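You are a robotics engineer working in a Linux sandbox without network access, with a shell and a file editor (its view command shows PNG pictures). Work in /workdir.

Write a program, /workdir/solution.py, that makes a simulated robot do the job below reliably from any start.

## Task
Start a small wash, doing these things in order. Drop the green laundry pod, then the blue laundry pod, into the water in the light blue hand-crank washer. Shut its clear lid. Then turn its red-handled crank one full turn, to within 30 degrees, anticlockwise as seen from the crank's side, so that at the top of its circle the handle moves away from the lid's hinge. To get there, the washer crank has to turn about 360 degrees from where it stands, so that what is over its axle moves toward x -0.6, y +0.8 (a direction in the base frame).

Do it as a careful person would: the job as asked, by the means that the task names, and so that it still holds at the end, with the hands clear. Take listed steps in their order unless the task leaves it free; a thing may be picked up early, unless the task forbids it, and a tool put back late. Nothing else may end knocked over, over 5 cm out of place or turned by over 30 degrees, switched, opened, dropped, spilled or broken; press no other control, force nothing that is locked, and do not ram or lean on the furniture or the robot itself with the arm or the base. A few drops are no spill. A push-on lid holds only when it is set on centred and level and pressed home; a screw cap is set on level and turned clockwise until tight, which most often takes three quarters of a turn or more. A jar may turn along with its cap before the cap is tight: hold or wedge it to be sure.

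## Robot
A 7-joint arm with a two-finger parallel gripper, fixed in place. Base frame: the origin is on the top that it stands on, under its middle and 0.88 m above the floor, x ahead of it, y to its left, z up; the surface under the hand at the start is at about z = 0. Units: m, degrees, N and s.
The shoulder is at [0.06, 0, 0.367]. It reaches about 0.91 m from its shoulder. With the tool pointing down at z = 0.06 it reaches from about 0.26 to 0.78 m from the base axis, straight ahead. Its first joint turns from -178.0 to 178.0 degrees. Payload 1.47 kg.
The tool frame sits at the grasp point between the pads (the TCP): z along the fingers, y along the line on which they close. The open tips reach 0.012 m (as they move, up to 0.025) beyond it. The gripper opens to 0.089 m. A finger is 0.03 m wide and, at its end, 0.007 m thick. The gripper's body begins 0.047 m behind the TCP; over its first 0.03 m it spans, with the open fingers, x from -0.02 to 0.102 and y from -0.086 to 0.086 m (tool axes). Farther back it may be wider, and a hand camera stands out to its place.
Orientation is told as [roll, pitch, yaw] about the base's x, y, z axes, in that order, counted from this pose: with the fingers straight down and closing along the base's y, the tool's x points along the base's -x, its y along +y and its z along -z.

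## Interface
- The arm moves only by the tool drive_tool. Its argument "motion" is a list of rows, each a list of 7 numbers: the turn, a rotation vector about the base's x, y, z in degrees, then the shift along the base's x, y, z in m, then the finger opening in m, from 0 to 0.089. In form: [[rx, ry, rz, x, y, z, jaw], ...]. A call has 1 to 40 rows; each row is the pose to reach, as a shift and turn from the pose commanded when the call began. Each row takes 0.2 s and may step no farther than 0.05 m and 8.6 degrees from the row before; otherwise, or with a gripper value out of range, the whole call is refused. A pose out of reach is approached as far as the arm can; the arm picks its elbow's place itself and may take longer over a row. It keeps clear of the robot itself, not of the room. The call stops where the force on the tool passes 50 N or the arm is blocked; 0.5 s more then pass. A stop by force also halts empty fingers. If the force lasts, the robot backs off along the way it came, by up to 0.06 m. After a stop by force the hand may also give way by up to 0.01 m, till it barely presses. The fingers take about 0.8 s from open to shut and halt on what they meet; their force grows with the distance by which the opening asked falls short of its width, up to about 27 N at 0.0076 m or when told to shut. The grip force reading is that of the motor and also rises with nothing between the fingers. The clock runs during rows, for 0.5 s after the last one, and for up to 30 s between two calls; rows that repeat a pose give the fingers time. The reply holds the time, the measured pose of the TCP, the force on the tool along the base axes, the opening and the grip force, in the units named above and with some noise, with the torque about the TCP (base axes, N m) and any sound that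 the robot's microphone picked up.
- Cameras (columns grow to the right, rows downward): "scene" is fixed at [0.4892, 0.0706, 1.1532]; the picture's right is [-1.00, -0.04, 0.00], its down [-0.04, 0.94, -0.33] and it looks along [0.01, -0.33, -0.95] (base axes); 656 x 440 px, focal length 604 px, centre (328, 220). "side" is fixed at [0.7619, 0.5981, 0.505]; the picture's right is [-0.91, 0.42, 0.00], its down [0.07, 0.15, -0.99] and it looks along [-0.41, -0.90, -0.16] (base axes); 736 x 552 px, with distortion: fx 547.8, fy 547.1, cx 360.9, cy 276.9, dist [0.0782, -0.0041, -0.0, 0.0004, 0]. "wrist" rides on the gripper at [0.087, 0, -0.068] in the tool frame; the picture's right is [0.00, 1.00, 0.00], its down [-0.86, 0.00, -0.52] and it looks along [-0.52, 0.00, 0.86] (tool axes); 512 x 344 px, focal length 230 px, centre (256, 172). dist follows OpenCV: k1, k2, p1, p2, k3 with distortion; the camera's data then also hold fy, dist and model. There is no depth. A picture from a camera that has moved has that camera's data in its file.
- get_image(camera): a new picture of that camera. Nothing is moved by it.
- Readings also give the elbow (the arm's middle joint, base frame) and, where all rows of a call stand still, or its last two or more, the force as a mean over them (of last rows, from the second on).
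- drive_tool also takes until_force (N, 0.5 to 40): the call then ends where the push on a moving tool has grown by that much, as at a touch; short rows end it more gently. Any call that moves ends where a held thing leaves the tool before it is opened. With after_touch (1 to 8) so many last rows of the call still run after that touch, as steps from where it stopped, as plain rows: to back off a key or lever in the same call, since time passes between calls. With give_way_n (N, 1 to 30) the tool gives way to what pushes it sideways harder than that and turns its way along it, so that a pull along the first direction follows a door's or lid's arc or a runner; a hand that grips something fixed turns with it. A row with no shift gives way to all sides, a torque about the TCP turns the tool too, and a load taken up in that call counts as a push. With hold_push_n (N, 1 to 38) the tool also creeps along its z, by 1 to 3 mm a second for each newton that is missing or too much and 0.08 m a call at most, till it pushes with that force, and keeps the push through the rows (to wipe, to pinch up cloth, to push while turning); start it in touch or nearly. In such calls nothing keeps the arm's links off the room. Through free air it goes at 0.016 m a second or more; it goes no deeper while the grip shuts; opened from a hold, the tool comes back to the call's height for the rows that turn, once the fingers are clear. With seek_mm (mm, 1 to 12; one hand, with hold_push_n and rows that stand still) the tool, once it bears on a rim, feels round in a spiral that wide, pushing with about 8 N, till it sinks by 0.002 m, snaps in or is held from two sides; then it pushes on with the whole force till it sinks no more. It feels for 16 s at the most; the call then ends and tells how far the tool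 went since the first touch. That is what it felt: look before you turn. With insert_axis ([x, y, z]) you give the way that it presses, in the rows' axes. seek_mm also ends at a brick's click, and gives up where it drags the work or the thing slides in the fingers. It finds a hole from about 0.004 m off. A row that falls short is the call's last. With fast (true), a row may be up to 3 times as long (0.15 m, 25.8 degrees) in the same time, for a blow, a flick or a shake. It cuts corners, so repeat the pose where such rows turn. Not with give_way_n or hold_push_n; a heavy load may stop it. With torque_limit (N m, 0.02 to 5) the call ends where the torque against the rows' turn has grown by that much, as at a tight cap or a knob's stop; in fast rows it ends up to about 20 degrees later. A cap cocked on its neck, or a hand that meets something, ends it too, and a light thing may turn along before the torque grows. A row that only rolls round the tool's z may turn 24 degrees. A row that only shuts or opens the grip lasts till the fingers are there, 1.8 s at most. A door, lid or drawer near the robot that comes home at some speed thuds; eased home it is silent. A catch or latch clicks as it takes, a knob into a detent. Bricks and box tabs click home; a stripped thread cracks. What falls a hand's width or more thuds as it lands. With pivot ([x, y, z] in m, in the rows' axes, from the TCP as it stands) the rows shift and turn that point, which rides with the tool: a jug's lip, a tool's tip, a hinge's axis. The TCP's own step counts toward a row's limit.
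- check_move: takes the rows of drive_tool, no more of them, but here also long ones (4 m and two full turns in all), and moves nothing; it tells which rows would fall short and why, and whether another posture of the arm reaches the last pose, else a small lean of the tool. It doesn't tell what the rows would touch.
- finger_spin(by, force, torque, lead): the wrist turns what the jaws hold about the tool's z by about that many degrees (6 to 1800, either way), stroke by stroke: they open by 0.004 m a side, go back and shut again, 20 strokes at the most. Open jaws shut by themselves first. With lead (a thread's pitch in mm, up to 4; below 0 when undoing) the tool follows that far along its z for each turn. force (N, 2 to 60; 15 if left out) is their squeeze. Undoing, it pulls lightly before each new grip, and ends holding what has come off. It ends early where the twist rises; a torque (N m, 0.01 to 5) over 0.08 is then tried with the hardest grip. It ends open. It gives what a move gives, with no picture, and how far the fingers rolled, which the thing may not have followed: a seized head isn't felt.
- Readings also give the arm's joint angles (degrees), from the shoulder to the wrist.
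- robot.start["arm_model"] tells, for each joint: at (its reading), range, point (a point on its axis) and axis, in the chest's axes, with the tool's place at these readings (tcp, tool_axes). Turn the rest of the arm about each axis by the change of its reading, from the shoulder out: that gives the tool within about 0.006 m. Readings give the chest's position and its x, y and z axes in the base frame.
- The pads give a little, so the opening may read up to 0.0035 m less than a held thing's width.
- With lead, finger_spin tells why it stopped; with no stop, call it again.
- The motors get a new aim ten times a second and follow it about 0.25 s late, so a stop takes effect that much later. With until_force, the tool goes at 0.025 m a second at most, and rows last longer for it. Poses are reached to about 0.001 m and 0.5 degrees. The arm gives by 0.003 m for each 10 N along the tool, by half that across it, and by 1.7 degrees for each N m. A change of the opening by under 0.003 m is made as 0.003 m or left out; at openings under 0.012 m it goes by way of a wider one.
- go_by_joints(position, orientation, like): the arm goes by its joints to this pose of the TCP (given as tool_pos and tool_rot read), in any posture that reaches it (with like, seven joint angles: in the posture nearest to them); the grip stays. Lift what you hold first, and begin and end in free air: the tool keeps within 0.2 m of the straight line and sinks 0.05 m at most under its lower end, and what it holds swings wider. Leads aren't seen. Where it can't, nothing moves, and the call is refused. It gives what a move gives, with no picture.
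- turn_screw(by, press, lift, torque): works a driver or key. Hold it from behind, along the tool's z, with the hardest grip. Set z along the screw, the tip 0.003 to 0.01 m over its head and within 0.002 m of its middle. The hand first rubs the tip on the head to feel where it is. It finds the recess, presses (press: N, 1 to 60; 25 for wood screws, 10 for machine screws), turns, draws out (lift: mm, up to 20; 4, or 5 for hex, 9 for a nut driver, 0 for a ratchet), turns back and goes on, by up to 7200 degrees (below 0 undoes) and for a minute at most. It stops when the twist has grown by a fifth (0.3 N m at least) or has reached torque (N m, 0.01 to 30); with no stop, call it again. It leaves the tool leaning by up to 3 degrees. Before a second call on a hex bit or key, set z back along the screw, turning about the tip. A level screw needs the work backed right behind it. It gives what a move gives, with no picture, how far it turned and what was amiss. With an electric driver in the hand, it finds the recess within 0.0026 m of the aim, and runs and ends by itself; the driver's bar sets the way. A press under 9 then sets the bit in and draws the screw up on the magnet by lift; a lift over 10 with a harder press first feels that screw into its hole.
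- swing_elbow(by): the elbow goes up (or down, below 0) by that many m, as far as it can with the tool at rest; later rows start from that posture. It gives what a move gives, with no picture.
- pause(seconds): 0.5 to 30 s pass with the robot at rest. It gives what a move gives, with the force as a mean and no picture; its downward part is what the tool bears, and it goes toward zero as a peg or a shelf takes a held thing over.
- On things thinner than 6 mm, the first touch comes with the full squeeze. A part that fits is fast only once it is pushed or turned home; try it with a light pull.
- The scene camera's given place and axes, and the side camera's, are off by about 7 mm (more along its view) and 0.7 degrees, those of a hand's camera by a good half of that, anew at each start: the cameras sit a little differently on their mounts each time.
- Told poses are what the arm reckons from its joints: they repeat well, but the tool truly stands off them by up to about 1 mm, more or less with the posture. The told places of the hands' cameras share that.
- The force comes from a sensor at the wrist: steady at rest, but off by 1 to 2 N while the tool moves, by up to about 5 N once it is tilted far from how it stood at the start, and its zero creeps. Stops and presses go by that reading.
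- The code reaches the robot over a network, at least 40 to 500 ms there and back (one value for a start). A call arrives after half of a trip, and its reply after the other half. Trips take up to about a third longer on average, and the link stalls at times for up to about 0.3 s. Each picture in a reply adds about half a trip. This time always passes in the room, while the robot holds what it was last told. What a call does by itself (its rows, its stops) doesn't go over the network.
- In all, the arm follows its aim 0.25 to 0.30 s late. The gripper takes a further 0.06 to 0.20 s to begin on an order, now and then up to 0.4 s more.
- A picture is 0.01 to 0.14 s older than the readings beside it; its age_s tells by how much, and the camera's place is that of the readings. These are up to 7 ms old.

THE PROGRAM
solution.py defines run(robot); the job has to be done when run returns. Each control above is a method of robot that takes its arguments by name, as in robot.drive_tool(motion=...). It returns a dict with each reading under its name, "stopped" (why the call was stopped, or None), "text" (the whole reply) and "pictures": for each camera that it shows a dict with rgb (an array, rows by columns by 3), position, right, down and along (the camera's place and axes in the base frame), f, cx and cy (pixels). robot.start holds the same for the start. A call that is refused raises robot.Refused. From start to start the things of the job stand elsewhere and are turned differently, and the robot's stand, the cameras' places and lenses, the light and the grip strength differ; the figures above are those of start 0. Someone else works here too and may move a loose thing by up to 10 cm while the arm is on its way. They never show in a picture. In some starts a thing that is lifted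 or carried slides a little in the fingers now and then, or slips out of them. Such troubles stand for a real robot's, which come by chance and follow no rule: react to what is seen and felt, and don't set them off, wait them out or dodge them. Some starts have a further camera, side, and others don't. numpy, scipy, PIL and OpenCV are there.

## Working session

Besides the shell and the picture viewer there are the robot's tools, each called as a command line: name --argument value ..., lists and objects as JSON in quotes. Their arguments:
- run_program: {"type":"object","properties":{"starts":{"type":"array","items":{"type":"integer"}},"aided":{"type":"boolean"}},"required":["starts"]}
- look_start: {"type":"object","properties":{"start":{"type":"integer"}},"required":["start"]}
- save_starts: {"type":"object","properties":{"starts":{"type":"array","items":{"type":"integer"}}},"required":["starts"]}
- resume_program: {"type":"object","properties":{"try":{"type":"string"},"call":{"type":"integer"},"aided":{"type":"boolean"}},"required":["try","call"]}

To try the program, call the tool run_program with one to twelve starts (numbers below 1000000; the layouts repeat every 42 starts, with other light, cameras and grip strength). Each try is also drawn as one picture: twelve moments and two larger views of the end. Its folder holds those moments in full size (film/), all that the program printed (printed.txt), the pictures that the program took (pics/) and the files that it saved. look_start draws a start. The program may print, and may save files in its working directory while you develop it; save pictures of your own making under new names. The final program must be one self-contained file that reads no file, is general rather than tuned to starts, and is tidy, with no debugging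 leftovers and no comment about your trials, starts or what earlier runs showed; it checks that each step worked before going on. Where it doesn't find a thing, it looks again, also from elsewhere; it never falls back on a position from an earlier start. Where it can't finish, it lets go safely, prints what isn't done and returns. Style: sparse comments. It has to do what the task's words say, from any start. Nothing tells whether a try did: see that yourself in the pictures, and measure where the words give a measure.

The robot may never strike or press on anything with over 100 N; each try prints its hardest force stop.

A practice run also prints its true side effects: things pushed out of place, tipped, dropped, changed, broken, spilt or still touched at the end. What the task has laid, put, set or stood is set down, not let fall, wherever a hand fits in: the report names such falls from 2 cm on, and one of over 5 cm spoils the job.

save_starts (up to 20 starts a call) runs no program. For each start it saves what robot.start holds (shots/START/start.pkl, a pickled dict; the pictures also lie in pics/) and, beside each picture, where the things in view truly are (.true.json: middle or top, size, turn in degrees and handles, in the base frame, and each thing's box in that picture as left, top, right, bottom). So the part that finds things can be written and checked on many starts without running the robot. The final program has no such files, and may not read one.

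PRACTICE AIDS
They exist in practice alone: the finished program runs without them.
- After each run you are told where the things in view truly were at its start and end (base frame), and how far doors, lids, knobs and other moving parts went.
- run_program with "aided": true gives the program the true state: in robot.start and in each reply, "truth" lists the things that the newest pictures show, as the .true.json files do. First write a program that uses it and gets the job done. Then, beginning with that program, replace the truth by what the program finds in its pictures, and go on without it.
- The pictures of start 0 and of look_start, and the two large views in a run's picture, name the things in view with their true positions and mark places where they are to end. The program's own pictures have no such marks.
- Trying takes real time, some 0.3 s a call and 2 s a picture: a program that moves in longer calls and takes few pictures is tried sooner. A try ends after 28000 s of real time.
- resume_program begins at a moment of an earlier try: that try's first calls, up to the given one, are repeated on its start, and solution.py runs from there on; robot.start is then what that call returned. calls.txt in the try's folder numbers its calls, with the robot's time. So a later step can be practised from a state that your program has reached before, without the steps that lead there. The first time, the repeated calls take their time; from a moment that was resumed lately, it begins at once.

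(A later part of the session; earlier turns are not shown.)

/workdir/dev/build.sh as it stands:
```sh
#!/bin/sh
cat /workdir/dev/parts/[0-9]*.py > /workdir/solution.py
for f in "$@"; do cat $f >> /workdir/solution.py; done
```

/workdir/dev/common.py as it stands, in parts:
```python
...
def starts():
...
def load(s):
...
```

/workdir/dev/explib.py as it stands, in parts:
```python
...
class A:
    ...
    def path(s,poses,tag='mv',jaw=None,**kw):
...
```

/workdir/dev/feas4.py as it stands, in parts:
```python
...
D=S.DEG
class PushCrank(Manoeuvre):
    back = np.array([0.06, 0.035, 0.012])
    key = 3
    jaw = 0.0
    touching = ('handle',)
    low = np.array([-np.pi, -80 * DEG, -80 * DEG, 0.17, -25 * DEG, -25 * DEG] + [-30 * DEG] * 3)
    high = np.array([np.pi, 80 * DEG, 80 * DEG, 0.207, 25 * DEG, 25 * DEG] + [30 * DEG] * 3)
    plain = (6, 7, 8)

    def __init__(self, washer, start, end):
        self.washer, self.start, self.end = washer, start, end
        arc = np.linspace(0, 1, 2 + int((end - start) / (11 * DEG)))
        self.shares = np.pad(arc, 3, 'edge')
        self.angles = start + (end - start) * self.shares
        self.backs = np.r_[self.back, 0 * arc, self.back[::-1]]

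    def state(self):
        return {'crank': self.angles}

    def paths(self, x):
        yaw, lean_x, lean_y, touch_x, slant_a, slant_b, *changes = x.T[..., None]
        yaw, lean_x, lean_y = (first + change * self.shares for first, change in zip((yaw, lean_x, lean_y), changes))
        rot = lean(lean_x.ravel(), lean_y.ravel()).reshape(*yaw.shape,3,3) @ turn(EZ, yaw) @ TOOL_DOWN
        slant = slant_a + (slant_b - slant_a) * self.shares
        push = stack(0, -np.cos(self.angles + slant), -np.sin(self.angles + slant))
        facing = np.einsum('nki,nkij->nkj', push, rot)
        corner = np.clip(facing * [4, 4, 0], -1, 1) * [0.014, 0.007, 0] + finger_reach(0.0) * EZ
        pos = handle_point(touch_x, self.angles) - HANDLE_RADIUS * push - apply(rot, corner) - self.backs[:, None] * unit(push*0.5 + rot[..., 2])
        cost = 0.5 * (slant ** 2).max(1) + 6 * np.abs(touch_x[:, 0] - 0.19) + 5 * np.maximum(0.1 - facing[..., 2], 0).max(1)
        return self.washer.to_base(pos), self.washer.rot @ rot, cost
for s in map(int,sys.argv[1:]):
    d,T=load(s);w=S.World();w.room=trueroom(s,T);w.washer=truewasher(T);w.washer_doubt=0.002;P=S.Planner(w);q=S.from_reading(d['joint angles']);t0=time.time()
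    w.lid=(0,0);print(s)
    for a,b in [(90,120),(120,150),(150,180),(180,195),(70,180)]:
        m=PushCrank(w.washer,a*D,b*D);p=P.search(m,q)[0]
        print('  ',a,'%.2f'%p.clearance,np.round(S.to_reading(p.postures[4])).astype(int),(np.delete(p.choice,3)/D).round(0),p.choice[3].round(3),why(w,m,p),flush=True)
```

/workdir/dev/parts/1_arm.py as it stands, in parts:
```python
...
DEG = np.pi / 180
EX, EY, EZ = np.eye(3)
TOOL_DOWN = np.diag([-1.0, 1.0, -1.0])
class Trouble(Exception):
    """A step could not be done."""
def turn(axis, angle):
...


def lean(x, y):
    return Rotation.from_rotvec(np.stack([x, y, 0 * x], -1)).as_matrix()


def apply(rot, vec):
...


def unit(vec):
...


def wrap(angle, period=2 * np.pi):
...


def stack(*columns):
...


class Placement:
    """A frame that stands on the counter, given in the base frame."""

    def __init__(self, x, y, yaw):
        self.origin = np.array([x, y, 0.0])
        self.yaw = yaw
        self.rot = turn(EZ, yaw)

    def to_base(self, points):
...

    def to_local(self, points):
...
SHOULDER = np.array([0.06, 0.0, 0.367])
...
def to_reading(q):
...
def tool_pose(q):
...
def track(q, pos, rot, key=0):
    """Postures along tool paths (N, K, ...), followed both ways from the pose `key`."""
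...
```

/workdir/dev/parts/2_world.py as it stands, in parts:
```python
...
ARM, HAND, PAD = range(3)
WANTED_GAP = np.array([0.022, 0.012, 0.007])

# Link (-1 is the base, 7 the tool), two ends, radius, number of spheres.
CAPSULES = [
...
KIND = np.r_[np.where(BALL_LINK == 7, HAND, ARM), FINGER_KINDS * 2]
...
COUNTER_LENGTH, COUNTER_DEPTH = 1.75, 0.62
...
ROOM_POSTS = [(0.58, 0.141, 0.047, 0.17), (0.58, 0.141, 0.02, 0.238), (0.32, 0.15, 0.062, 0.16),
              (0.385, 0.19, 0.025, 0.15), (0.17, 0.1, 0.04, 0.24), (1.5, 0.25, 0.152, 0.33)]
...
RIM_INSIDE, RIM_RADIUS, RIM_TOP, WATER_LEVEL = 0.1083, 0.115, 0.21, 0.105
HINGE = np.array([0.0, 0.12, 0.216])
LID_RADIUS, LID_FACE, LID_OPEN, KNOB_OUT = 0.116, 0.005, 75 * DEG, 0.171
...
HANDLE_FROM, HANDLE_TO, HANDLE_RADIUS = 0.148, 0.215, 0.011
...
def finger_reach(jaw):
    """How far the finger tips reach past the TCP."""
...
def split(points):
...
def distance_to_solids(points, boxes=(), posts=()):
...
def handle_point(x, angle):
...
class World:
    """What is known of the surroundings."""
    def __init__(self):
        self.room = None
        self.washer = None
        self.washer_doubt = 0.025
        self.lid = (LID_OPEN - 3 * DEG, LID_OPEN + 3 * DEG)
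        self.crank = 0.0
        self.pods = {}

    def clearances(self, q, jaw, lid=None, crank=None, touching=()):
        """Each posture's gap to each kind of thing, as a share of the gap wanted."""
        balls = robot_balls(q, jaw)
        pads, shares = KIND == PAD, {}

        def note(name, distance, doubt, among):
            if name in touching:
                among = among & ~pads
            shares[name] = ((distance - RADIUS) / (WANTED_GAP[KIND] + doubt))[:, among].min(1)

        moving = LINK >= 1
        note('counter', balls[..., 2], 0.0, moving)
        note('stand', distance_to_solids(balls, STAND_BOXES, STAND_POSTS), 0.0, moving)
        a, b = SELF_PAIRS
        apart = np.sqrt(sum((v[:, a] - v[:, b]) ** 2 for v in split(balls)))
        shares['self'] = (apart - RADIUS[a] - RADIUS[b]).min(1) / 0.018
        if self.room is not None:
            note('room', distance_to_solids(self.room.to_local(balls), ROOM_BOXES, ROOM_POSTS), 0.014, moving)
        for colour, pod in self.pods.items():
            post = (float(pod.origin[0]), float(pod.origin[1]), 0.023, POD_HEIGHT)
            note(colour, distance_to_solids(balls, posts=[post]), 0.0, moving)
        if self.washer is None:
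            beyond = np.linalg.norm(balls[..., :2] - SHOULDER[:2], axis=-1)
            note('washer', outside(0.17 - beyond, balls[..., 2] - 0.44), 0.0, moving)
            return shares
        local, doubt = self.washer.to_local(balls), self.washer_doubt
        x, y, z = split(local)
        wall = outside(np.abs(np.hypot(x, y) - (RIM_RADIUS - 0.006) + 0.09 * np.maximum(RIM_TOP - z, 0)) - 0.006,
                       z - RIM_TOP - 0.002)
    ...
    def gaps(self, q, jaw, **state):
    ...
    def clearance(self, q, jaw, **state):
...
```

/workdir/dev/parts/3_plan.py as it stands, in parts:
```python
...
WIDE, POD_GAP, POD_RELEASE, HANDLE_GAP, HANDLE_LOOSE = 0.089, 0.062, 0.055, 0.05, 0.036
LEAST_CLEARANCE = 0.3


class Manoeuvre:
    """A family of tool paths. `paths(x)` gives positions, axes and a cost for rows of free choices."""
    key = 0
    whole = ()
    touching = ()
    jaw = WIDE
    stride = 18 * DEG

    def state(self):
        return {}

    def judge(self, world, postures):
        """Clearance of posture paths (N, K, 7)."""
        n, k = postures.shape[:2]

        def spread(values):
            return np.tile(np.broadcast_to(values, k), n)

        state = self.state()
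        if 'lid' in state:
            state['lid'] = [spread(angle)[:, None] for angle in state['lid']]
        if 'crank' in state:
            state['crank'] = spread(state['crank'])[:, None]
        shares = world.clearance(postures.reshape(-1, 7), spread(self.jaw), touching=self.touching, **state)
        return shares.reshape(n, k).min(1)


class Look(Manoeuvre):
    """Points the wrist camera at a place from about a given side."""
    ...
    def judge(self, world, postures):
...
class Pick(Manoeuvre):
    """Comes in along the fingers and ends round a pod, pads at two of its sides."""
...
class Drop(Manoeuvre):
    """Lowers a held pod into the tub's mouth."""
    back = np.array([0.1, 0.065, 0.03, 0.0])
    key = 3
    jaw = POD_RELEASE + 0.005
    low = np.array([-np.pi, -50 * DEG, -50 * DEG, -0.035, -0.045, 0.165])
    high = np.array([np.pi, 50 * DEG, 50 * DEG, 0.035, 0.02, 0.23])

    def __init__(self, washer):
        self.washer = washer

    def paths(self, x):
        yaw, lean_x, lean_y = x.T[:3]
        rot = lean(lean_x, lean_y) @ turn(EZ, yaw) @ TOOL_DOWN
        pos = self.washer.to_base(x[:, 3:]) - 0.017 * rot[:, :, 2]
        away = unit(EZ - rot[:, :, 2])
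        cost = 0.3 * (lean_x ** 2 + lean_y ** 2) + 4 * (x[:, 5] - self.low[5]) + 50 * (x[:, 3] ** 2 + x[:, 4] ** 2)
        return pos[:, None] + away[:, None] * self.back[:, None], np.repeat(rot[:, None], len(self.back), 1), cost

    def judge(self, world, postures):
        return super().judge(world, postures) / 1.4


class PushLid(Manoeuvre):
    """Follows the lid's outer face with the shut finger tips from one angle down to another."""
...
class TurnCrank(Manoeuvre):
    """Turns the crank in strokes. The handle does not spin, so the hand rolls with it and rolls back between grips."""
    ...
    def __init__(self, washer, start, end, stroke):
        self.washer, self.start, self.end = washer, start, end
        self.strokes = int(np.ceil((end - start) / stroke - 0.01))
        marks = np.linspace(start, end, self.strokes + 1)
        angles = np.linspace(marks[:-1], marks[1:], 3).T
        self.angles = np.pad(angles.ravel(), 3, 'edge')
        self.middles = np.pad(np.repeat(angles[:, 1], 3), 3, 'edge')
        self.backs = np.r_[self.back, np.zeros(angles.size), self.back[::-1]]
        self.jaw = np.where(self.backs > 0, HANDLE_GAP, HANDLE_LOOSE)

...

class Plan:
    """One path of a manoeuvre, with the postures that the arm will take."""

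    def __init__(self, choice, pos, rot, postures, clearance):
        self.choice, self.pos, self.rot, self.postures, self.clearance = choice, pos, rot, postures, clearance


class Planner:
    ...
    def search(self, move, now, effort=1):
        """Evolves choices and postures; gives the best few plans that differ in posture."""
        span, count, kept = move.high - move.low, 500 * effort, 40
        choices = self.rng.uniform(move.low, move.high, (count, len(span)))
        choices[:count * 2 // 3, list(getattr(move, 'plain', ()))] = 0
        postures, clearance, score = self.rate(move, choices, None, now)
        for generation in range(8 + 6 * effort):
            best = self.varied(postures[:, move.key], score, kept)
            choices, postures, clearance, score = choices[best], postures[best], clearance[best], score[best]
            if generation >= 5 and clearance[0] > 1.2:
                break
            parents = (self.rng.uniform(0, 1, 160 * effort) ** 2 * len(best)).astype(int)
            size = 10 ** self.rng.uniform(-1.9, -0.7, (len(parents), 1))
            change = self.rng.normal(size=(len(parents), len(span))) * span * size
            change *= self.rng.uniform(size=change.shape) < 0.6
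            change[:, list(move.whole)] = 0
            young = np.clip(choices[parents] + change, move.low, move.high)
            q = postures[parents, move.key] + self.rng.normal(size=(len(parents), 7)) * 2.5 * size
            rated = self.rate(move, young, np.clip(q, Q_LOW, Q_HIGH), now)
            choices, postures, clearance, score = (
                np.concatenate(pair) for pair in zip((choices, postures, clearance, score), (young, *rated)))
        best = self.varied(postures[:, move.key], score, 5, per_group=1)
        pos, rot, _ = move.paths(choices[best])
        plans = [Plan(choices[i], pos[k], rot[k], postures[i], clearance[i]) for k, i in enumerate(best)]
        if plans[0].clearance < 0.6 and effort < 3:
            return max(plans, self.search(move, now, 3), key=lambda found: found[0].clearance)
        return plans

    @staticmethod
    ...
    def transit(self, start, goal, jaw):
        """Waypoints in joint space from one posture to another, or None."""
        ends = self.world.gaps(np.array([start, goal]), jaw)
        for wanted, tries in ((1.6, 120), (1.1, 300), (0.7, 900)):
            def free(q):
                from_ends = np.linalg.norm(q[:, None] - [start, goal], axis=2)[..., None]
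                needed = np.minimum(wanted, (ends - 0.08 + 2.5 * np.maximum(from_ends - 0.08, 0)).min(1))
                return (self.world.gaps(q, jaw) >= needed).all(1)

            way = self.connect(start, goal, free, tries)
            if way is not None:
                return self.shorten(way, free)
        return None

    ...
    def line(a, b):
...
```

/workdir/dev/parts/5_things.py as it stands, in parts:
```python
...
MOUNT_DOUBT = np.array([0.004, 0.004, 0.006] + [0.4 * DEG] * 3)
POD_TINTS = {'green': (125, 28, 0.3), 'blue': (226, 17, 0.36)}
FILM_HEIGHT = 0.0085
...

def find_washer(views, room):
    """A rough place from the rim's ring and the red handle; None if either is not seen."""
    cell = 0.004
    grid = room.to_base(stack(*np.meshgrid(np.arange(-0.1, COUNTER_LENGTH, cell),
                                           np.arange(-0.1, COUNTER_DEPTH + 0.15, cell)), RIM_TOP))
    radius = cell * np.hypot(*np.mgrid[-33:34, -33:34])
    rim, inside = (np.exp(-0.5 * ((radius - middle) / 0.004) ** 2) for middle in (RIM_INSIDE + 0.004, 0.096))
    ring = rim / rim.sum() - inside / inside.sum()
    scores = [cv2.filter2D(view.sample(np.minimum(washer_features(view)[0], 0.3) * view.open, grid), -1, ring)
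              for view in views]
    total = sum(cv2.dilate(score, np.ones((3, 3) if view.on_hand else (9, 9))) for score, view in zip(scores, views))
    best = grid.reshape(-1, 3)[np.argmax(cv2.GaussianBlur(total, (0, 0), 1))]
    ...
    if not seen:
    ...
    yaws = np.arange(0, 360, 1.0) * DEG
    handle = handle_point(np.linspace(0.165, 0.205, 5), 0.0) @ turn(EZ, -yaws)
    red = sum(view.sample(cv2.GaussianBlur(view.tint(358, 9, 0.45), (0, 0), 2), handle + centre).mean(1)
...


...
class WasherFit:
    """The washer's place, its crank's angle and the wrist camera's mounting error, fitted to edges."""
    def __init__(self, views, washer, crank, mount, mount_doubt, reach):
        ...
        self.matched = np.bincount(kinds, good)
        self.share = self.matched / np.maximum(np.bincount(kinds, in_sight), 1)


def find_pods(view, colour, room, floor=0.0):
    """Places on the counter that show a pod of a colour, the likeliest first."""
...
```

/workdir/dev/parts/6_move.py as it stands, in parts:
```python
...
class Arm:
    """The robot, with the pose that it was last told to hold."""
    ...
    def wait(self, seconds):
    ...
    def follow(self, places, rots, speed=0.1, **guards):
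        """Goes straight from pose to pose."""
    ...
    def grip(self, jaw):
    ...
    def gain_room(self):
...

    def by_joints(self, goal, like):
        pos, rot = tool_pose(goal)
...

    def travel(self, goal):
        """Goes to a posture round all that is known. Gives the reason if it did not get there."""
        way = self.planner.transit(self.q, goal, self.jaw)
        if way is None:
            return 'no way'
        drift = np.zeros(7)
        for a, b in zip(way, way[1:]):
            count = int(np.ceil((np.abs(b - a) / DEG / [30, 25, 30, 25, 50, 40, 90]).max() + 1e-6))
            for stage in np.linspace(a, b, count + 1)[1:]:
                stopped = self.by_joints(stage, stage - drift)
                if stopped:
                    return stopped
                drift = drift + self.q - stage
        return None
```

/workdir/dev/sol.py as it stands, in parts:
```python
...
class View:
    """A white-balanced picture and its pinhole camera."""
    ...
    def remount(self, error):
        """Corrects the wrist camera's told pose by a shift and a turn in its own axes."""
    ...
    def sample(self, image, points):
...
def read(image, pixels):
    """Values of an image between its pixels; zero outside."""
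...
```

```bash
cd /workdir/dev
python - <<'E'
from common import *
import collections
c=collections.Counter()
for s in starts():
    d,T=load(s)
    for p in T['pods']: c[tuple(np.round(sorted(p['size']),3))]+=1
print(c); d,T=load(0);print(T['pods'][0]);print(d.keys());print(d['text'][:600])
E
ls ../runs/*/pics | head -70
```

```text
Counter({(np.float64(0.017), np.float64(0.04), np.float64(0.04)): 156})
{'name': 'laundry pod', 'centre': [0.336, -0.144, 0.009], 'size': [0.04, 0.04, 0.017], 'yaw': 90.0, 'tilt': 0, 'foot_top_z': [0.0, 0.017], 'box': [183, 67, 203, 86]}
dict_keys(['stopped', 'text', 't', 'tool_pos', 'tool_rot', 'wrist_force', 'ft_torque', 'opening', 'grip_force', 'joint angles', 'elbow', 'chest position', 'chest axes', 'pictures', 'arm_model'])
t: 0.0
tool_pos: [0.326, 0.0254, 0.5894]
tool_rot: [-0.1, 0.0, 0.1]
wrist_force: [0.0, 0.0, 0.0]
ft_torque: [0.0, 0.0, 0.0]
opening: 0.0887
grip_force: 0.1
joint angles: [53.8, -36.6, -24.3, 99.7, -15.6, 113.6, -152.5]
elbow: [-0.003, -0.1231, 0.631]
chest position: [0.0001, -0.0, 0.367]
chest axes: [[1.0, 0.0, 0.0], [0.0, 1.0, 0.0], [0.0, 0.0, 1.0]]
../runs/004_start29/pics:
000_scene.json
000_scene.png
000_side.json
000_side.png
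000_wrist.json
000_wrist.png
002_scene.json
002_scene.png
003_side.json
003_side.png
005_scene.json
005_scene.png
006_side.json
006_side.png
008_scene.json
008_scene.png
009_side.json
009_side.png
011_scene.json
011_scene.png
012_side.json
012_side.png
014_scene.json
014_scene.png
015_side.json
015_side.png
017_scene.json
017_scene.png
018_side.json
018_side.png
020_scene.json
020_scene.png
021_side.json
021_side.png
023_scene.json
023_scene.png
024_side.json
024_side.png
026_scene.json
026_scene.png
027_side.json
027_side.png
029_scene.json
029_scene.png
030_side.json
030_side.png
032_scene.json
032_scene.png
033_side.json
033_side.png
035_scene.json
035_scene.png
036_side.json
036_side.png
038_scene.json
038_scene.png
039_side.json
039_side.png
041_scene.json
041_scene.png
042_side.json
042_side.png
044_scene.json
044_scene.png
045_side.json
045_side.png
047_scene.json
047_scene.png
048_side.json
```

```bash
cd /workdir/dev; python - <<'E'
import re
def sub(f,a,b,n=1):
    s=open(f).read(); assert a in s,(f,a); open(f,'w').write(s.replace(a,b) if n==0 else s.replace(a,b,n))
W='parts/2_world.py';P='parts/3_plan.py';M='parts/6_move.py';T='parts/5_things.py'
sub(W,"WANTED_GAP = np.array([0.022, 0.012, 0.007])\n","WANTED_GAP = np.array([0.022, 0.012, 0.007])\nTRAVEL_GAP = np.array([0.022, 0.019, 0.019])\n")
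sub(W,"        self.pods = {}\n","        self.pods = {}\n        self.carrying = False\n")
sub(W,"touching=()):\n        \"\"\"Each","touching=(), wanted=WANTED_GAP):\n        \"\"\"Each")
sub(W,"(WANTED_GAP[KIND] + doubt)","(wanted[KIND] + doubt)")
sub(W,"ROOM_BOXES, ROOM_POSTS), 0.014, moving)\n","ROOM_BOXES, ROOM_POSTS), 0.014, moving)\n            if self.carrying:\n                shares['edge'] = (COUNTER_DEPTH + 0.08 - self.room.to_local(balls[:, -1])[:, 1]) / 0.06\n")
sub(P,"ends = self.world.gaps(np.array([start, goal]), jaw)","ends = self.world.gaps(np.array([start, goal]), jaw, wanted=TRAVEL_GAP)")
sub(P,"return (self.world.gaps(q, jaw) >= needed).all(1)","return (self.world.gaps(q, jaw, wanted=TRAVEL_GAP) >= needed).all(1)")
sub(P,"    touching = ()\n    jaw = WIDE\n","    plain = ()\n    touching = ()\n    jaw = WIDE\n")
sub(P,"list(getattr(move, 'plain', ()))","list(move.plain)")
sub(P,'''    """Lowers a held pod into the tub's mouth."""''','''    """Lowers a held pod into the tub's mouth, beside what floats there."""''')
sub(P,'''    def __init__(self, washer):
        self.washer = washer

    def paths(self, x):
        yaw, lean_x, lean_y = x.T[:3]''','''    def __init__(self, washer, floating):
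        self.washer, self.floating = washer, floating

    def paths(self, x):
        yaw, lean_x, lean_y = x.T[:3]''')
sub(P,"50 * (x[:, 3] ** 2 + x[:, 4] ** 2)\n","50 * (x[:, 3] ** 2 + x[:, 4] ** 2)\n        for place in self.floating:\n            cost += 15 * np.maximum(0.045 - np.linalg.norm(x[:, 3:5] - place[:2], axis=1), 0)\n")
sub(P,"self.strokes = int(np.ceil((end - start) / stroke - 0.01))","self.strokes = int(np.ceil(abs(end - start) / stroke - 0.01))")
sub(P,'''class Plan:
''','''class PushCrank(Manoeuvre):
    """Pushes the handle on with the shut finger tips, where the hand cannot reach round it."""
    back = np.array([0.06, 0.035, 0.012])
    key = 3
    jaw = 0.0
    touching = ('handle',)
    low = np.array([-np.pi, -80 * DEG, -80 * DEG, 0.17, -25 * DEG, -25 * DEG] + [-30 * DEG] * 3)
    high = np.array([np.pi, 80 * DEG, 80 * DEG, 0.207, 25 * DEG, 25 * DEG] + [30 * DEG] * 3)
    plain = (6, 7, 8)

    def __init__(self, washer, start, end):
        self.washer, self.start, self.end = washer, start, end
        arc = np.linspace(0, 1, 2 + int((end - start) / (11 * DEG)))
        self.shares = np.pad(arc, 3, 'edge')
        self.angles = start + (end - start) * self.shares
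        self.backs = np.r_[self.back, 0 * arc, self.back[::-1]]

    def state(self):
        return {'crank': self.angles}

    def paths(self, x):
        yaw, lean_x, lean_y, touch_x, slant_a, slant_b, *changes = x.T[..., None]
        yaw, lean_x, lean_y = (first + change * self.shares for first, change in zip((yaw, lean_x, lean_y), changes))
        rot = lean(lean_x, lean_y) @ turn(EZ, yaw) @ TOOL_DOWN
        slant = slant_a + (slant_b - slant_a) * self.shares
        push = stack(0, -np.cos(self.angles + slant), -np.sin(self.angles + slant))
        facing = np.einsum('nki,nkij->nkj', push, rot)
        corner = np.clip(facing * [4, 4, 0], -1, 1) * [0.014, 0.007, 0] + finger_reach(0.0) * EZ
        pos = handle_point(touch_x, self.angles) - HANDLE_RADIUS * push - apply(rot, corner)
        pos -= self.backs[:, None] * unit(0.5 * push + rot[..., 2])
        cost = 0.5 * (slant ** 2).max(1) + 6 * np.abs(touch_x[:, 0] - 0.19)
        cost += 5 * np.maximum(0.1 - facing[..., 2], 0).max(1)
        return self.washer.to_base(pos), self.washer.rot @ rot, cost


class Plan:
''')
sub('parts/1_arm.py','''    return Rotation.from_rotvec(np.stack([x, y, 0 * x], -1)).as_matrix()
''','''    return Rotation.from_rotvec(np.stack([x, y, 0 * x], -1).reshape(-1, 3)).as_matrix().reshape(x.shape + (3, 3))
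''')
sub(P,'''    def __init__(self, choice, pos, rot, postures, clearance):
        self.choice, self.pos, self.rot, self.postures, self.clearance = choice, pos, rot, postures, clearance
''','''    def __init__(self, move, choice, postures, clearance):
        self.move, self.choice, self.postures, self.clearance = move, choice, postures, clearance
        self.pos, self.rot, _ = (part[0] for part in move.paths(choice[None]))
''')
sub(P,'''        pos, rot, _ = move.paths(choices[best])
        plans = [Plan(choices[i], pos[k], rot[k], postures[i], clearance[i]) for k, i in enumerate(best)]
        if plans[0].clearance < 0.6 and effort < 3:
            return max(plans, self.search(move, now, 3), key=lambda found: found[0].clearance)
        return plans
''','''        return [Plan(move, choices[i], postures[i], clearance[i]) for i in best]

    def search_hard(self, move, now):
        plans = self.search(move, now)
        for effort in (2, 3):
            if plans[0].clearance < GOOD_CLEARANCE:
                plans = max(plans, self.search(move, now, effort), key=lambda found: found[0].clearance)
        return plans

    def from_here(self, move, choice, now):
        """The same choice for a manoeuvre, followed from the posture that the arm is in."""
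        pos, rot, _ = move.paths(choice[None])
        postures, miss = track(now[None], pos, rot)
        return Plan(move, choice, postures[0], move.judge(self.world, postures)[0] if miss[0] < 0.002 else -10)
''')
sub(P,"LEAST_CLEARANCE = 0.3\n","GOOD_CLEARANCE, LEAST_CLEARANCE = 0.7, 0.15\n")
sub(T,"def find_washer(views, room):","def find_washer(views, room, crank=0.0):")
sub(T,"handle_point(np.linspace(0.165, 0.205, 5), 0.0)","handle_point(np.linspace(0.165, 0.205, 5), crank)")
s=open(M).read()
s=s[:s.index("    def travel(self, goal):")]+'''    def travel(self, goal):
        """Goes to a posture round all that is known. Gives the reason if it did not get there."""
        for _ in range(3):
            way = self.planner.transit(self.q, goal, self.jaw)
            if way is None:
                return 'no way'
            stages = []
            for a, b in zip(way, way[1:]):
                count = int(np.ceil((np.abs(b - a) / DEG / [30, 25, 30, 25, 50, 40, 90]).max() + 1e-6))
                stages += list(np.linspace(a, b, count + 1)[1:])
            drift = np.zeros(7)
            for stage in stages:
                stopped = self.by_joints(stage, stage - drift)
                if stopped == 'refused':
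                    stopped = self.follow(*tool_pose(Planner.line(self.q, stage)[1:]))
                else:
                    drift = drift + self.q - stage
                if stopped:
                    return stopped
                if stage is not stages[-1] and np.abs(self.q - stage).max() > 15 * DEG:
                    break
            else:
                return None
        return 'the arm keeps straying from its way'
'''
open(M,'w').write(s)
E
cat > parts/7_job.py <<'E'


# ---------------------------------------------------------------- the job

POD_GRIP, HANDLE_GRIP = 0.0275, 0.019
LID_TOP = HINGE[2] + LID_FACE
FULL_TURN = 2 * np.pi


class Slip(Trouble):
    """The pod has left the fingers."""


def apart(a, b):
    return np.linalg.norm(a.origin - b.origin)


class Job:
    def __init__(self, robot):
        self.robot, self.world = robot, World()
        self.arm = Arm(robot, self.world)
        self.planner = self.arm.planner
        self.mount = np.zeros(6)
        self.floating = []
        self.way_back = None

    # -- getting about

    def reach(self, move, plans=None):
        """Brings the arm to the start of a manoeuvre. Gives the plan as it runs from there."""
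        arm = self.arm
        for _ in range(3):
            for plan in plans or self.planner.search_hard(move, arm.q):
                if plan.clearance < LEAST_CLEARANCE:
                    continue
                stopped = arm.travel(plan.postures[0])
                self.check_pod()
                if stopped == 'no way':
                    continue
                if stopped:
                    arm.gain_room()
                    break
                actual = self.planner.from_here(move, plan.choice, arm.q)
                if actual.clearance >= max(LEAST_CLEARANCE - 0.1, min(0.6 * plan.clearance, GOOD_CLEARANCE)):
                    return actual
            plans = None
        raise Trouble('no safe way was found for the arm')

    def picture(self):
        view = self.arm.view('wrist')
        view.remount(self.mount)
        return view

    def look_at(self, target, distance, unlike=None):
        self.reach(Look(target, distance, self.arm.jaw, unlike))
        return self.picture()

    def look_around(self, near, distance):
        """Pictures of the counter, from the part nearest to a place outward."""
        room = self.world.room
        spots = room.to_base(stack(*np.meshgrid(np.arange(0.1, 1.6, 0.2), [0.22, 0.5]), 0).reshape(-1, 3))
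        spots = spots[np.abs(np.linalg.norm(spots - SHOULDER * EX, axis=1) - 0.5) < 0.35]
        for spot in sorted(spots, key=lambda spot: np.linalg.norm(spot - near))[:10]:
            plans = self.planner.search(Look(spot, distance, self.arm.jaw), self.arm.q)
            if plans[0].clearance > GOOD_CLEARANCE:
                self.reach(plans[0].move, plans)
                yield self.picture()

    # -- finding things

    def survey(self):
        arm, world = self.arm, self.world
        views = [View(self.robot.start['pictures'][name], name == 'wrist', arm.q, arm.opening)
                 for name in ('scene', 'wrist')]
        score, world.room = find_room(views)
        for _ in range(4):
            if score > 0.72:
                break
            arm.follow([arm.pos], [arm.rot @ turn(EZ, -np.sign(arm.q[6]) * 70 * DEG)], until_force=6)
            views += [arm.view('scene'), self.picture()]
            score, world.room = find_room(views)
        if score < 0.6:
            raise Trouble('the counter was not recognised')
        world.washer = find_washer(views, world.room)
        arm.gain_room()
        if world.washer is None:
            self.search_washer()
        views += self.measure_washer(MOUNT_DOUBT)
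        new_score, room = find_room(views)
        if new_score > 0.6 and np.linalg.norm(room.to_local(SHOULDER) - world.room.to_local(SHOULDER)) < 0.06:
            world.room = room
        for colour in POD_TINTS:
            seen = [pod for view in views for pod in self.pods_in(view, colour)]
            if seen:
                world.pods[colour] = max(seen, key=lambda pod: pod.likeness)

    def search_washer(self):
        world = self.world
        world.washer_doubt = 0.025
        views = [self.arm.view('scene')]
        around = self.look_around(0.5 * EX if world.washer is None else world.washer.origin, 0.65)
        while (washer := find_washer(views, world.room, world.crank)) is None:
            views = [next(around, None)]
            if views[0] is None:
                raise Trouble('the washer was not found')
        world.washer = washer

    def measure_washer(self, mount_doubt=0.15 * MOUNT_DOUBT):
        """Fits the washer to pictures from two sides. Gives the pictures."""
        world, views, unlike = self.world, [], None
        for attempt in range(7):
            views.append(self.look_at(world.washer.to_base([0.05, 0, 0.18]), 0.3, unlike))
            unlike = self.arm.rot
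            for guess in (world.washer, find_washer(views[-1:], world.room, world.crank)):
                fit = guess and WasherFit(views[-1:], guess, world.crank, self.mount, mount_doubt, 0.02)
                if fit and fit.sound:
                    break
            else:
                views.pop()
                if attempt % 2:
                    self.search_washer()
                continue
            if apart(fit.washer, world.washer) > 0.025:
                views = views[-1:]
            world.washer = fit.washer
            if len(views) > 1:
                fit = WasherFit(views, fit.washer, world.crank, self.mount, mount_doubt, 0.012)
                if fit.sound:
                    world.washer, world.crank, world.washer_doubt, self.mount = fit.washer, fit.crank, 0.002, fit.mount
                    for view in views:
                        view.remount(self.mount)
                    return views
                views = views[-1:]
        raise Trouble('the washer could not be measured')

    def washer_in_place(self, view):
        world = self.world
        fit = WasherFit([view], world.washer, world.crank, self.mount, 0.15 * MOUNT_DOUBT, 0.012)
        return fit.share[0] > 0.5 and fit.matched[0] > 12 and apart(fit.washer, world.washer) < 0.008

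    def pods_in(self, view, colour):
        """The pods of a colour that a picture shows outside the tub."""
        washer, found = self.world.washer, []
        for pod in find_pods(view, colour, self.world.room):
            sight = washer.to_local(np.linspace(pod.origin + FILM_HEIGHT * EZ, view.eye, 200))
            if distance_to_solids(sight, posts=[(0.0, 0.0, 0.095, RIM_TOP)]).min() > 0:
                found.append(pod)
        return found

    def in_tub(self, view, colour):
        """Where a picture shows a pod on the water, in the washer's frame; else None."""
        grid = stack(*np.meshgrid(*[np.arange(-0.09, 0.091, 0.002)] * 2), WATER_LEVEL)
        tint = view.sample(view.tint(*POD_TINTS[colour]) * view.open, self.world.washer.to_base(grid))
        score = cv2.blur(tint, (11, 11)) * (np.hypot(grid[..., 0], grid[..., 1]) < 0.085)
        return grid.reshape(-1, 3)[score.argmax()] if score.max() > 0.45 else None

    def find_pod(self, colour):
        """Looks where the pod was last seen, then about the counter."""
        world = self.world
        last = world.pods.pop(colour, None)

        def pictures():
            if last is not None:
                world.pods[colour] = last
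                yield self.look_at(last.origin, 0.24)
                yield self.look_at(last.origin, 0.34, self.arm.rot)
            yield self.arm.view('scene')
            yield from self.look_around((last or world.washer).origin, 0.38)

        for view in pictures():
            for pod in self.pods_in(view, colour)[:2]:
                world.pods[colour] = pod
                if pod.whole and pod.likeness > 0.65 and np.linalg.norm(view.eye - pod.origin) < 0.36:
                    return pod
                for near in self.pods_in(self.look_at(pod.origin, 0.22, self.arm.rot), colour)[:1]:
                    if near.likeness > 0.55:
                        world.pods[colour] = near
                        return near
        raise Trouble(f'the {colour} pod was not found')

    # -- the pods

    def check_pod(self):
        if self.world.carrying and self.arm.opening < POD_GRIP + 0.0012:
            self.world.carrying = False
            raise Slip('the pod slipped from the fingers')

    def pick(self, colour):
        """Tells whether the pod is lifted."""
        arm, world = self.arm, self.world
        arm.grip(POD_GAP)
        plan = self.reach(Pick(colour, self.find_pod(colour)))
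        entry = plan.pos[0], plan.rot[0]
        for stage in (0, 2):
            arm.follow(plan.pos[stage:stage + 1], plan.rot[stage:stage + 1], until_force=6)
            aimed = plan.move.pod
            pod = min(self.pods_in(self.picture(), colour), key=lambda pod: apart(pod, aimed), default=None)
            if pod is not None:
                pod = world.pods[colour] = Placement(*pod.origin[:2], aimed.yaw + wrap(pod.yaw - aimed.yaw, np.pi / 2))
                plan = self.planner.from_here(Pick(colour, pod), plan.choice, arm.q)
            if pod is None or apart(pod, aimed) > 0.012 or plan.clearance < LEAST_CLEARANCE - 0.1:
                arm.follow(*zip(entry))
                return False
        arm.follow(plan.pos[2:4], plan.rot[2:4], until_force=6)
        if np.linalg.norm(arm.pos - plan.pos[3]) < 0.004:
            arm.grip(POD_GRIP)
            world.carrying = POD_GRIP + 0.0012 < arm.opening < 0.04
        if world.carrying:
            self.way_back = plan
            del world.pods[colour]
        else:
            arm.grip(POD_GAP)
        arm.follow(plan.pos[2::-1], plan.rot[2::-1], speed=0.06)
        self.check_pod()
        return world.carrying

    def drop(self, colour):
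        arm, world = self.arm, self.world
        for _ in range(3):
            plan = self.reach(Drop(world.washer, self.floating))
            in_place = self.washer_in_place(self.picture())
            stopped = in_place and arm.follow(plan.pos, plan.rot, until_force=6)
            if in_place and not stopped:
                arm.grip(POD_RELEASE)
                world.carrying = False
                arm.wait(1)
            arm.follow(plan.pos[:1], plan.rot[:1])
            if not world.carrying:
                return
            self.check_pod()
            self.measure_washer()
        raise Trouble('the way into the tub is blocked')

    def load(self, colour):
        """Brings one pod into the water."""
        arm, world = self.arm, self.world
        for _ in range(7):
            try:
                if not self.pick(colour):
                    continue
                self.drop(colour)
                view = self.picture()
            except Slip:
                world.pods[colour] = Placement(*arm.pos[:2], 0.0)
                view = self.look_at(world.washer.to_base(WATER_LEVEL * EZ), 0.34)
            place = self.in_tub(view, colour)
            if place is None:
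                place = self.in_tub(self.look_at(world.washer.to_base(WATER_LEVEL * EZ), 0.34, arm.rot), colour)
            if place is not None:
                world.pods.pop(colour, None)
                self.floating.append(place)
                return
        raise Trouble(f'the {colour} pod could not be brought to the tub')

    # -- the lid

    def swing_lid(self, start, end):
        arm, world = self.arm, self.world
        plan = self.reach(PushLid(world.washer, start, end))
        arm.follow(plan.pos, plan.rot, until_force=12)
        arm.wait(2.5)
        world.lid = (0.0, end)
        arm.follow(plan.pos[-2::-1], plan.rot[-2::-1])

    def shut_lid(self):
        arm, world = self.arm, self.world
        arm.grip(0.0)
        self.measure_washer()
        arm.clicks = 0
        self.swing_lid(LID_OPEN, 55 * DEG)
        if not arm.clicks:
            self.swing_lid(58 * DEG, 25 * DEG)
        if arm.clicks:
            world.lid = (0.0, 0.0)
        plan = self.reach(PushLid(world.washer, (6 if arm.clicks else 28) * DEG, 0.0))
        arm.follow(plan.pos, plan.rot, until_force=12)
        for force in (5, 15, 30, 40):
            felt = arm.follow([plan.pos[-1] - (0.004 + 0.0003 * force) * EZ], plan.rot[-1:], speed=0.01, until_force=force)
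            sunk = plan.pos[-1, 2] - arm.pos[2]
            if arm.clicks:
                break
        arm.follow(plan.pos[::-1], plan.rot[::-1])
        if not (felt and sunk > -0.003):
            raise Trouble('the lid did not come down')
        world.lid = (0.0, 0.0)

    # -- the crank

    def plan_crank(self):
        """The longest part of what is left of the turn that the arm can do in one posture."""
        world, q = self.world, self.arm.q
        start, left = world.crank, FULL_TURN - world.crank
        spans = [left] + [span * np.sign(left) for span in np.array([180, 90, 60]) * DEG if span < abs(left) - 20 * DEG]
        for span in spans:
            plans = self.planner.search(TurnCrank(world.washer, start, start + span, 30 * DEG), q)
            if plans[0].clearance > GOOD_CLEARANCE:
                return plans
        end = start + (left if abs(left) < 40 * DEG else 30 * DEG)
        plans = self.planner.search_hard(TurnCrank(world.washer, start, end, 15 * DEG), q)
        if plans[0].clearance < GOOD_CLEARANCE and end > start:
            pushes = self.planner.search_hard(PushCrank(world.washer, start, end), q)
            plans = max(plans, pushes, key=lambda found: found[0].clearance)
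        return plans

    def stroke_crank(self, plan):
        """Grips, turns, loosens and rolls back, as long as the handle is where it should be."""
        arm, world = self.arm, self.world
        for first in range(3, len(plan.pos) - 3, 3):
            arm.follow(plan.pos[first:first + 1], plan.rot[first:first + 1])
            arm.grip(HANDLE_GRIP)
            held = HANDLE_GRIP + 0.002 < arm.opening < 0.028
            stopped = not held or arm.follow(plan.pos[first + 1:first + 3], plan.rot[first + 1:first + 3], until_force=20)
            arm.grip(HANDLE_LOOSE)
            if stopped:
                return False
            world.crank = plan.move.angles[first + 2]
        return True

    def run_crank(self, plans):
        """Tells whether that part of the turn went as planned."""
        arm, world, move = self.arm, self.world, plans[0].move
        gripping = isinstance(move, TurnCrank)
        arm.grip(HANDLE_GAP if gripping else 0.0)
        plan = self.reach(move, plans)
        went = not arm.follow(plan.pos[:4], plan.rot[:4], until_force=8)
        if went and gripping:
            went = self.stroke_crank(plan)
            arm.grip(HANDLE_GAP)
        elif went:
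            went = not arm.follow(plan.pos[4:-3], plan.rot[4:-3], until_force=12)
            world.crank = move.end if went else (move.start + move.end) / 2
        if went:
            arm.follow(plan.pos[-3:], plan.rot[-3:])
        else:
            arm.follow([arm.pos - 0.07 * arm.rot[:, 2]], [arm.rot], until_force=8)
        return went

    def turn_crank(self):
        world, mishaps = self.world, 0
        for _ in range(20):
            self.measure_washer()
            if abs(world.crank - FULL_TURN) < 12 * DEG:
                return
            mishaps += not self.run_crank(self.plan_crank())
            if mishaps > 4:
                break
        raise Trouble(f'the crank stands at about {world.crank / DEG:.0f} degrees')

    def let_go(self):
        """Sets a held pod down where it lay and takes the hand clear."""
        arm, plan = self.arm, self.way_back
        if self.world.carrying and not arm.travel(plan.postures[0]):
            arm.follow(plan.pos[:4], plan.rot[:4], until_force=6)
            arm.grip(POD_GAP)
            arm.follow(plan.pos[2::-1], plan.rot[2::-1])
        self.world.carrying = False
        arm.gain_room()


def run(robot):
    job = Job(robot)
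    steps = [('drop in the green pod', lambda: job.load('green')), ('drop in the blue pod', lambda: job.load('blue')),
             ('shut the lid', job.shut_lid), ('turn the crank', job.turn_crank)]
    try:
        job.survey()
        while steps:
            steps[0][1]()
            print('Done:', steps.pop(0)[0])
    except (Trouble, robot.Refused) as trouble:
        print(f'Stopped: {trouble}. Not done:', ', '.join(name for name, _ in steps))
        job.let_go()
E
python - <<'E'
f='/workdir/dev/parts/5_things.py';s=open(f).read()
a="        self.share = self.matched / np.maximum(np.bincount(kinds, in_sight), 1)\n"
s=s.replace(a,a+"        self.sound = self.share[0] > 0.55 and self.matched[0] > 25 and self.matched[1] + 0.3 * self.matched[2] > 7\n")
open(f,'w').write(s)
E
cat > dbg_tail.py <<'E'


import time as _time, functools as _ft
_T0=_time.process_time();_ROBOT=[None]
def _log(*a): print('[%4.0f %3.0f]'%(_ROBOT[0].reply.get('t',0) if _ROBOT[0] else 0,_time.process_time()-_T0),*a,flush=True)
def _wrap(cls,name,after):
    f=getattr(cls,name)
    def g(self,*a,**k):
        r=f(self,*a,**k);after(self,r,*a,**k);return r
    setattr(cls,name,g)
def _P(p): return None if p is None else '(%.4f %.4f %.1f)'%(*p.origin[:2],p.yaw/DEG)
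def _Q(q): return str(np.round(to_reading(q)).astype(int).tolist()).replace(' ','')
_wrap(Arm,'__init__',lambda s,r,*a:_ROBOT.__setitem__(0,s))
def _note(s,r,reply,aim=None):
    heard=[l for l in reply['text'].split('\n') if 'heard' in l]
    if r or heard: _log('   !',r,heard,'F',reply['wrist_force'],'pos',reply['tool_pos'])
_wrap(Arm,'note',_note)
def _bj(s,r,goal,like):
    dev=np.abs(s.q-goal).max()/DEG;cl=s.world.clearances(s.q[None],s.jaw);k=min(cl,key=lambda n:cl[n][0])
    if r or dev>6 or cl[k][0]<.5: _log('   go',r,_Q(goal),'dev %.0f'%dev,k,'%.2f'%cl[k][0])
_wrap(Arm,'by_joints',_bj)
_wrap(Arm,'travel',lambda s,r,g: r and _log('  travel',r))
_wrap(Arm,'grip',lambda s,r,j: j in(POD_GRIP,HANDLE_GRIP) and _log('  grip',s.opening,s.reply['grip_force'],'F',s.reply['wrist_force'],'crank %.0f'%(s.world.crank/DEG)))
_wrap(Job,'reach',lambda s,p,m,plans=None:_log('reach',type(m).__name__,'%.2f'%p.clearance,_Q(s.arm.q),'%.0f-%.0f'%(m.start/DEG,m.end/DEG) if hasattr(m,'start') else ''))
_wrap(WasherFit,'__init__',lambda s,r,v,*a:_log('  fit',len(v),_P(s.washer),'c %.1f'%(s.crank/DEG),s.matched.astype(int),s.share.round(2),s.sound,(s.mount/[1e-3,1e-3,1e-3,DEG,DEG,DEG]).round(1) if len(v)>1 else ''))
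_wrap(Job,'pods_in',lambda s,r,v,c:_log('  pods',c,[(_P(p),round(float(p.likeness),2),bool(p.whole)) for p in r]))
_wrap(Job,'in_tub',lambda s,r,v,c:_log('  tub',c,r if r is None else r.round(3)))
_fr=find_room
def find_room(v):
    r=_fr(v);_log('room',len(v),'%.2f'%r[0],_P(r[1]));return r
_print=print
def print(*a,**k):
    with open('log.txt','a') as f: _print(*a,file=f)
    if not str(a[0]).startswith('['): _print(*a,**k)
E
./build.sh dbg_tail.py; python -c "import sys;sys.path.insert(0,'/workdir');import solution"
```

```text
(no output)
```

run_program --starts '[0]'

```text
start 0: the program ran to its end; ended at 407 s after 192 calls; force stops 0; side effects: none; picture: runs/012_start0/film.png
truly, at the start (base frame, m): laundry pod middle [0.336, -0.144, 0.009], turned 90.0 degrees; hand-crank washer middle [0.557, -0.168, 0.109], turned -144.0 degrees; laundry pod middle [0.231, -0.2, 0.009], turned 54.0 degrees; hand-crank washer lid middle [0.606, -0.231, 0.333], turned to 74.7 degrees (shut 0.0, open 100.0); washer crank middle [0.422, -0.256, 0.201], turned to -0.0 degrees (shut 0.0, open 360.0); floor cleaner bottle middle [0.09, -0.309, 0.709], turned 172.0 degrees
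truly, at the end (base frame, m): laundry pod middle [0.621, -0.135, 0.103], turned -87.0 degrees; hand-crank washer middle [0.556, -0.168, 0.109], turned -144.0 degrees; laundry pod middle [0.578, -0.108, 0.103], turned -87.0 degrees; hand-crank washer lid middle [0.553, -0.158, 0.218], turned to -0.0 degrees (shut 0.0, open 100.0); washer crank middle [0.422, -0.256, 0.201], turned to 359.8 degrees (shut 0.0, open 360.0); dryer sheet box middle [0.722, -0.305, 0.635], turned -179.0 degrees; detergent dispenser pump middle [0.21, -0.342, 0.22], slid to -0.0 (shut 0.0, open 0.014); colour sheet box middle [0.722, -0.37, 0.635], turned -178.0 degrees
truly, parts that move: hand-crank washer lid turns from 0 (shut) to 100 (open) degrees: 74.7 at the start, -0 to 74.7 on the way, -0 at the end; washer crank turns from 0 (shut) to 360 (open) degrees: -0 at the start, -0 to 359.8 on the way, 359.8 at the end; detergent dispenser pump slides from 0 (shut) to 14 (open) mm: -0 at the start, -0 to -0 on the way, -0 at the end; right laundry drawer slides from 0 (shut) to 420 (open) mm: 0 at the start, 0 to 0 on the way, 0 at the end
Done: drop in the green pod
Done: drop in the blue pod
Done: shut the lid
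Done: turn the crank
```

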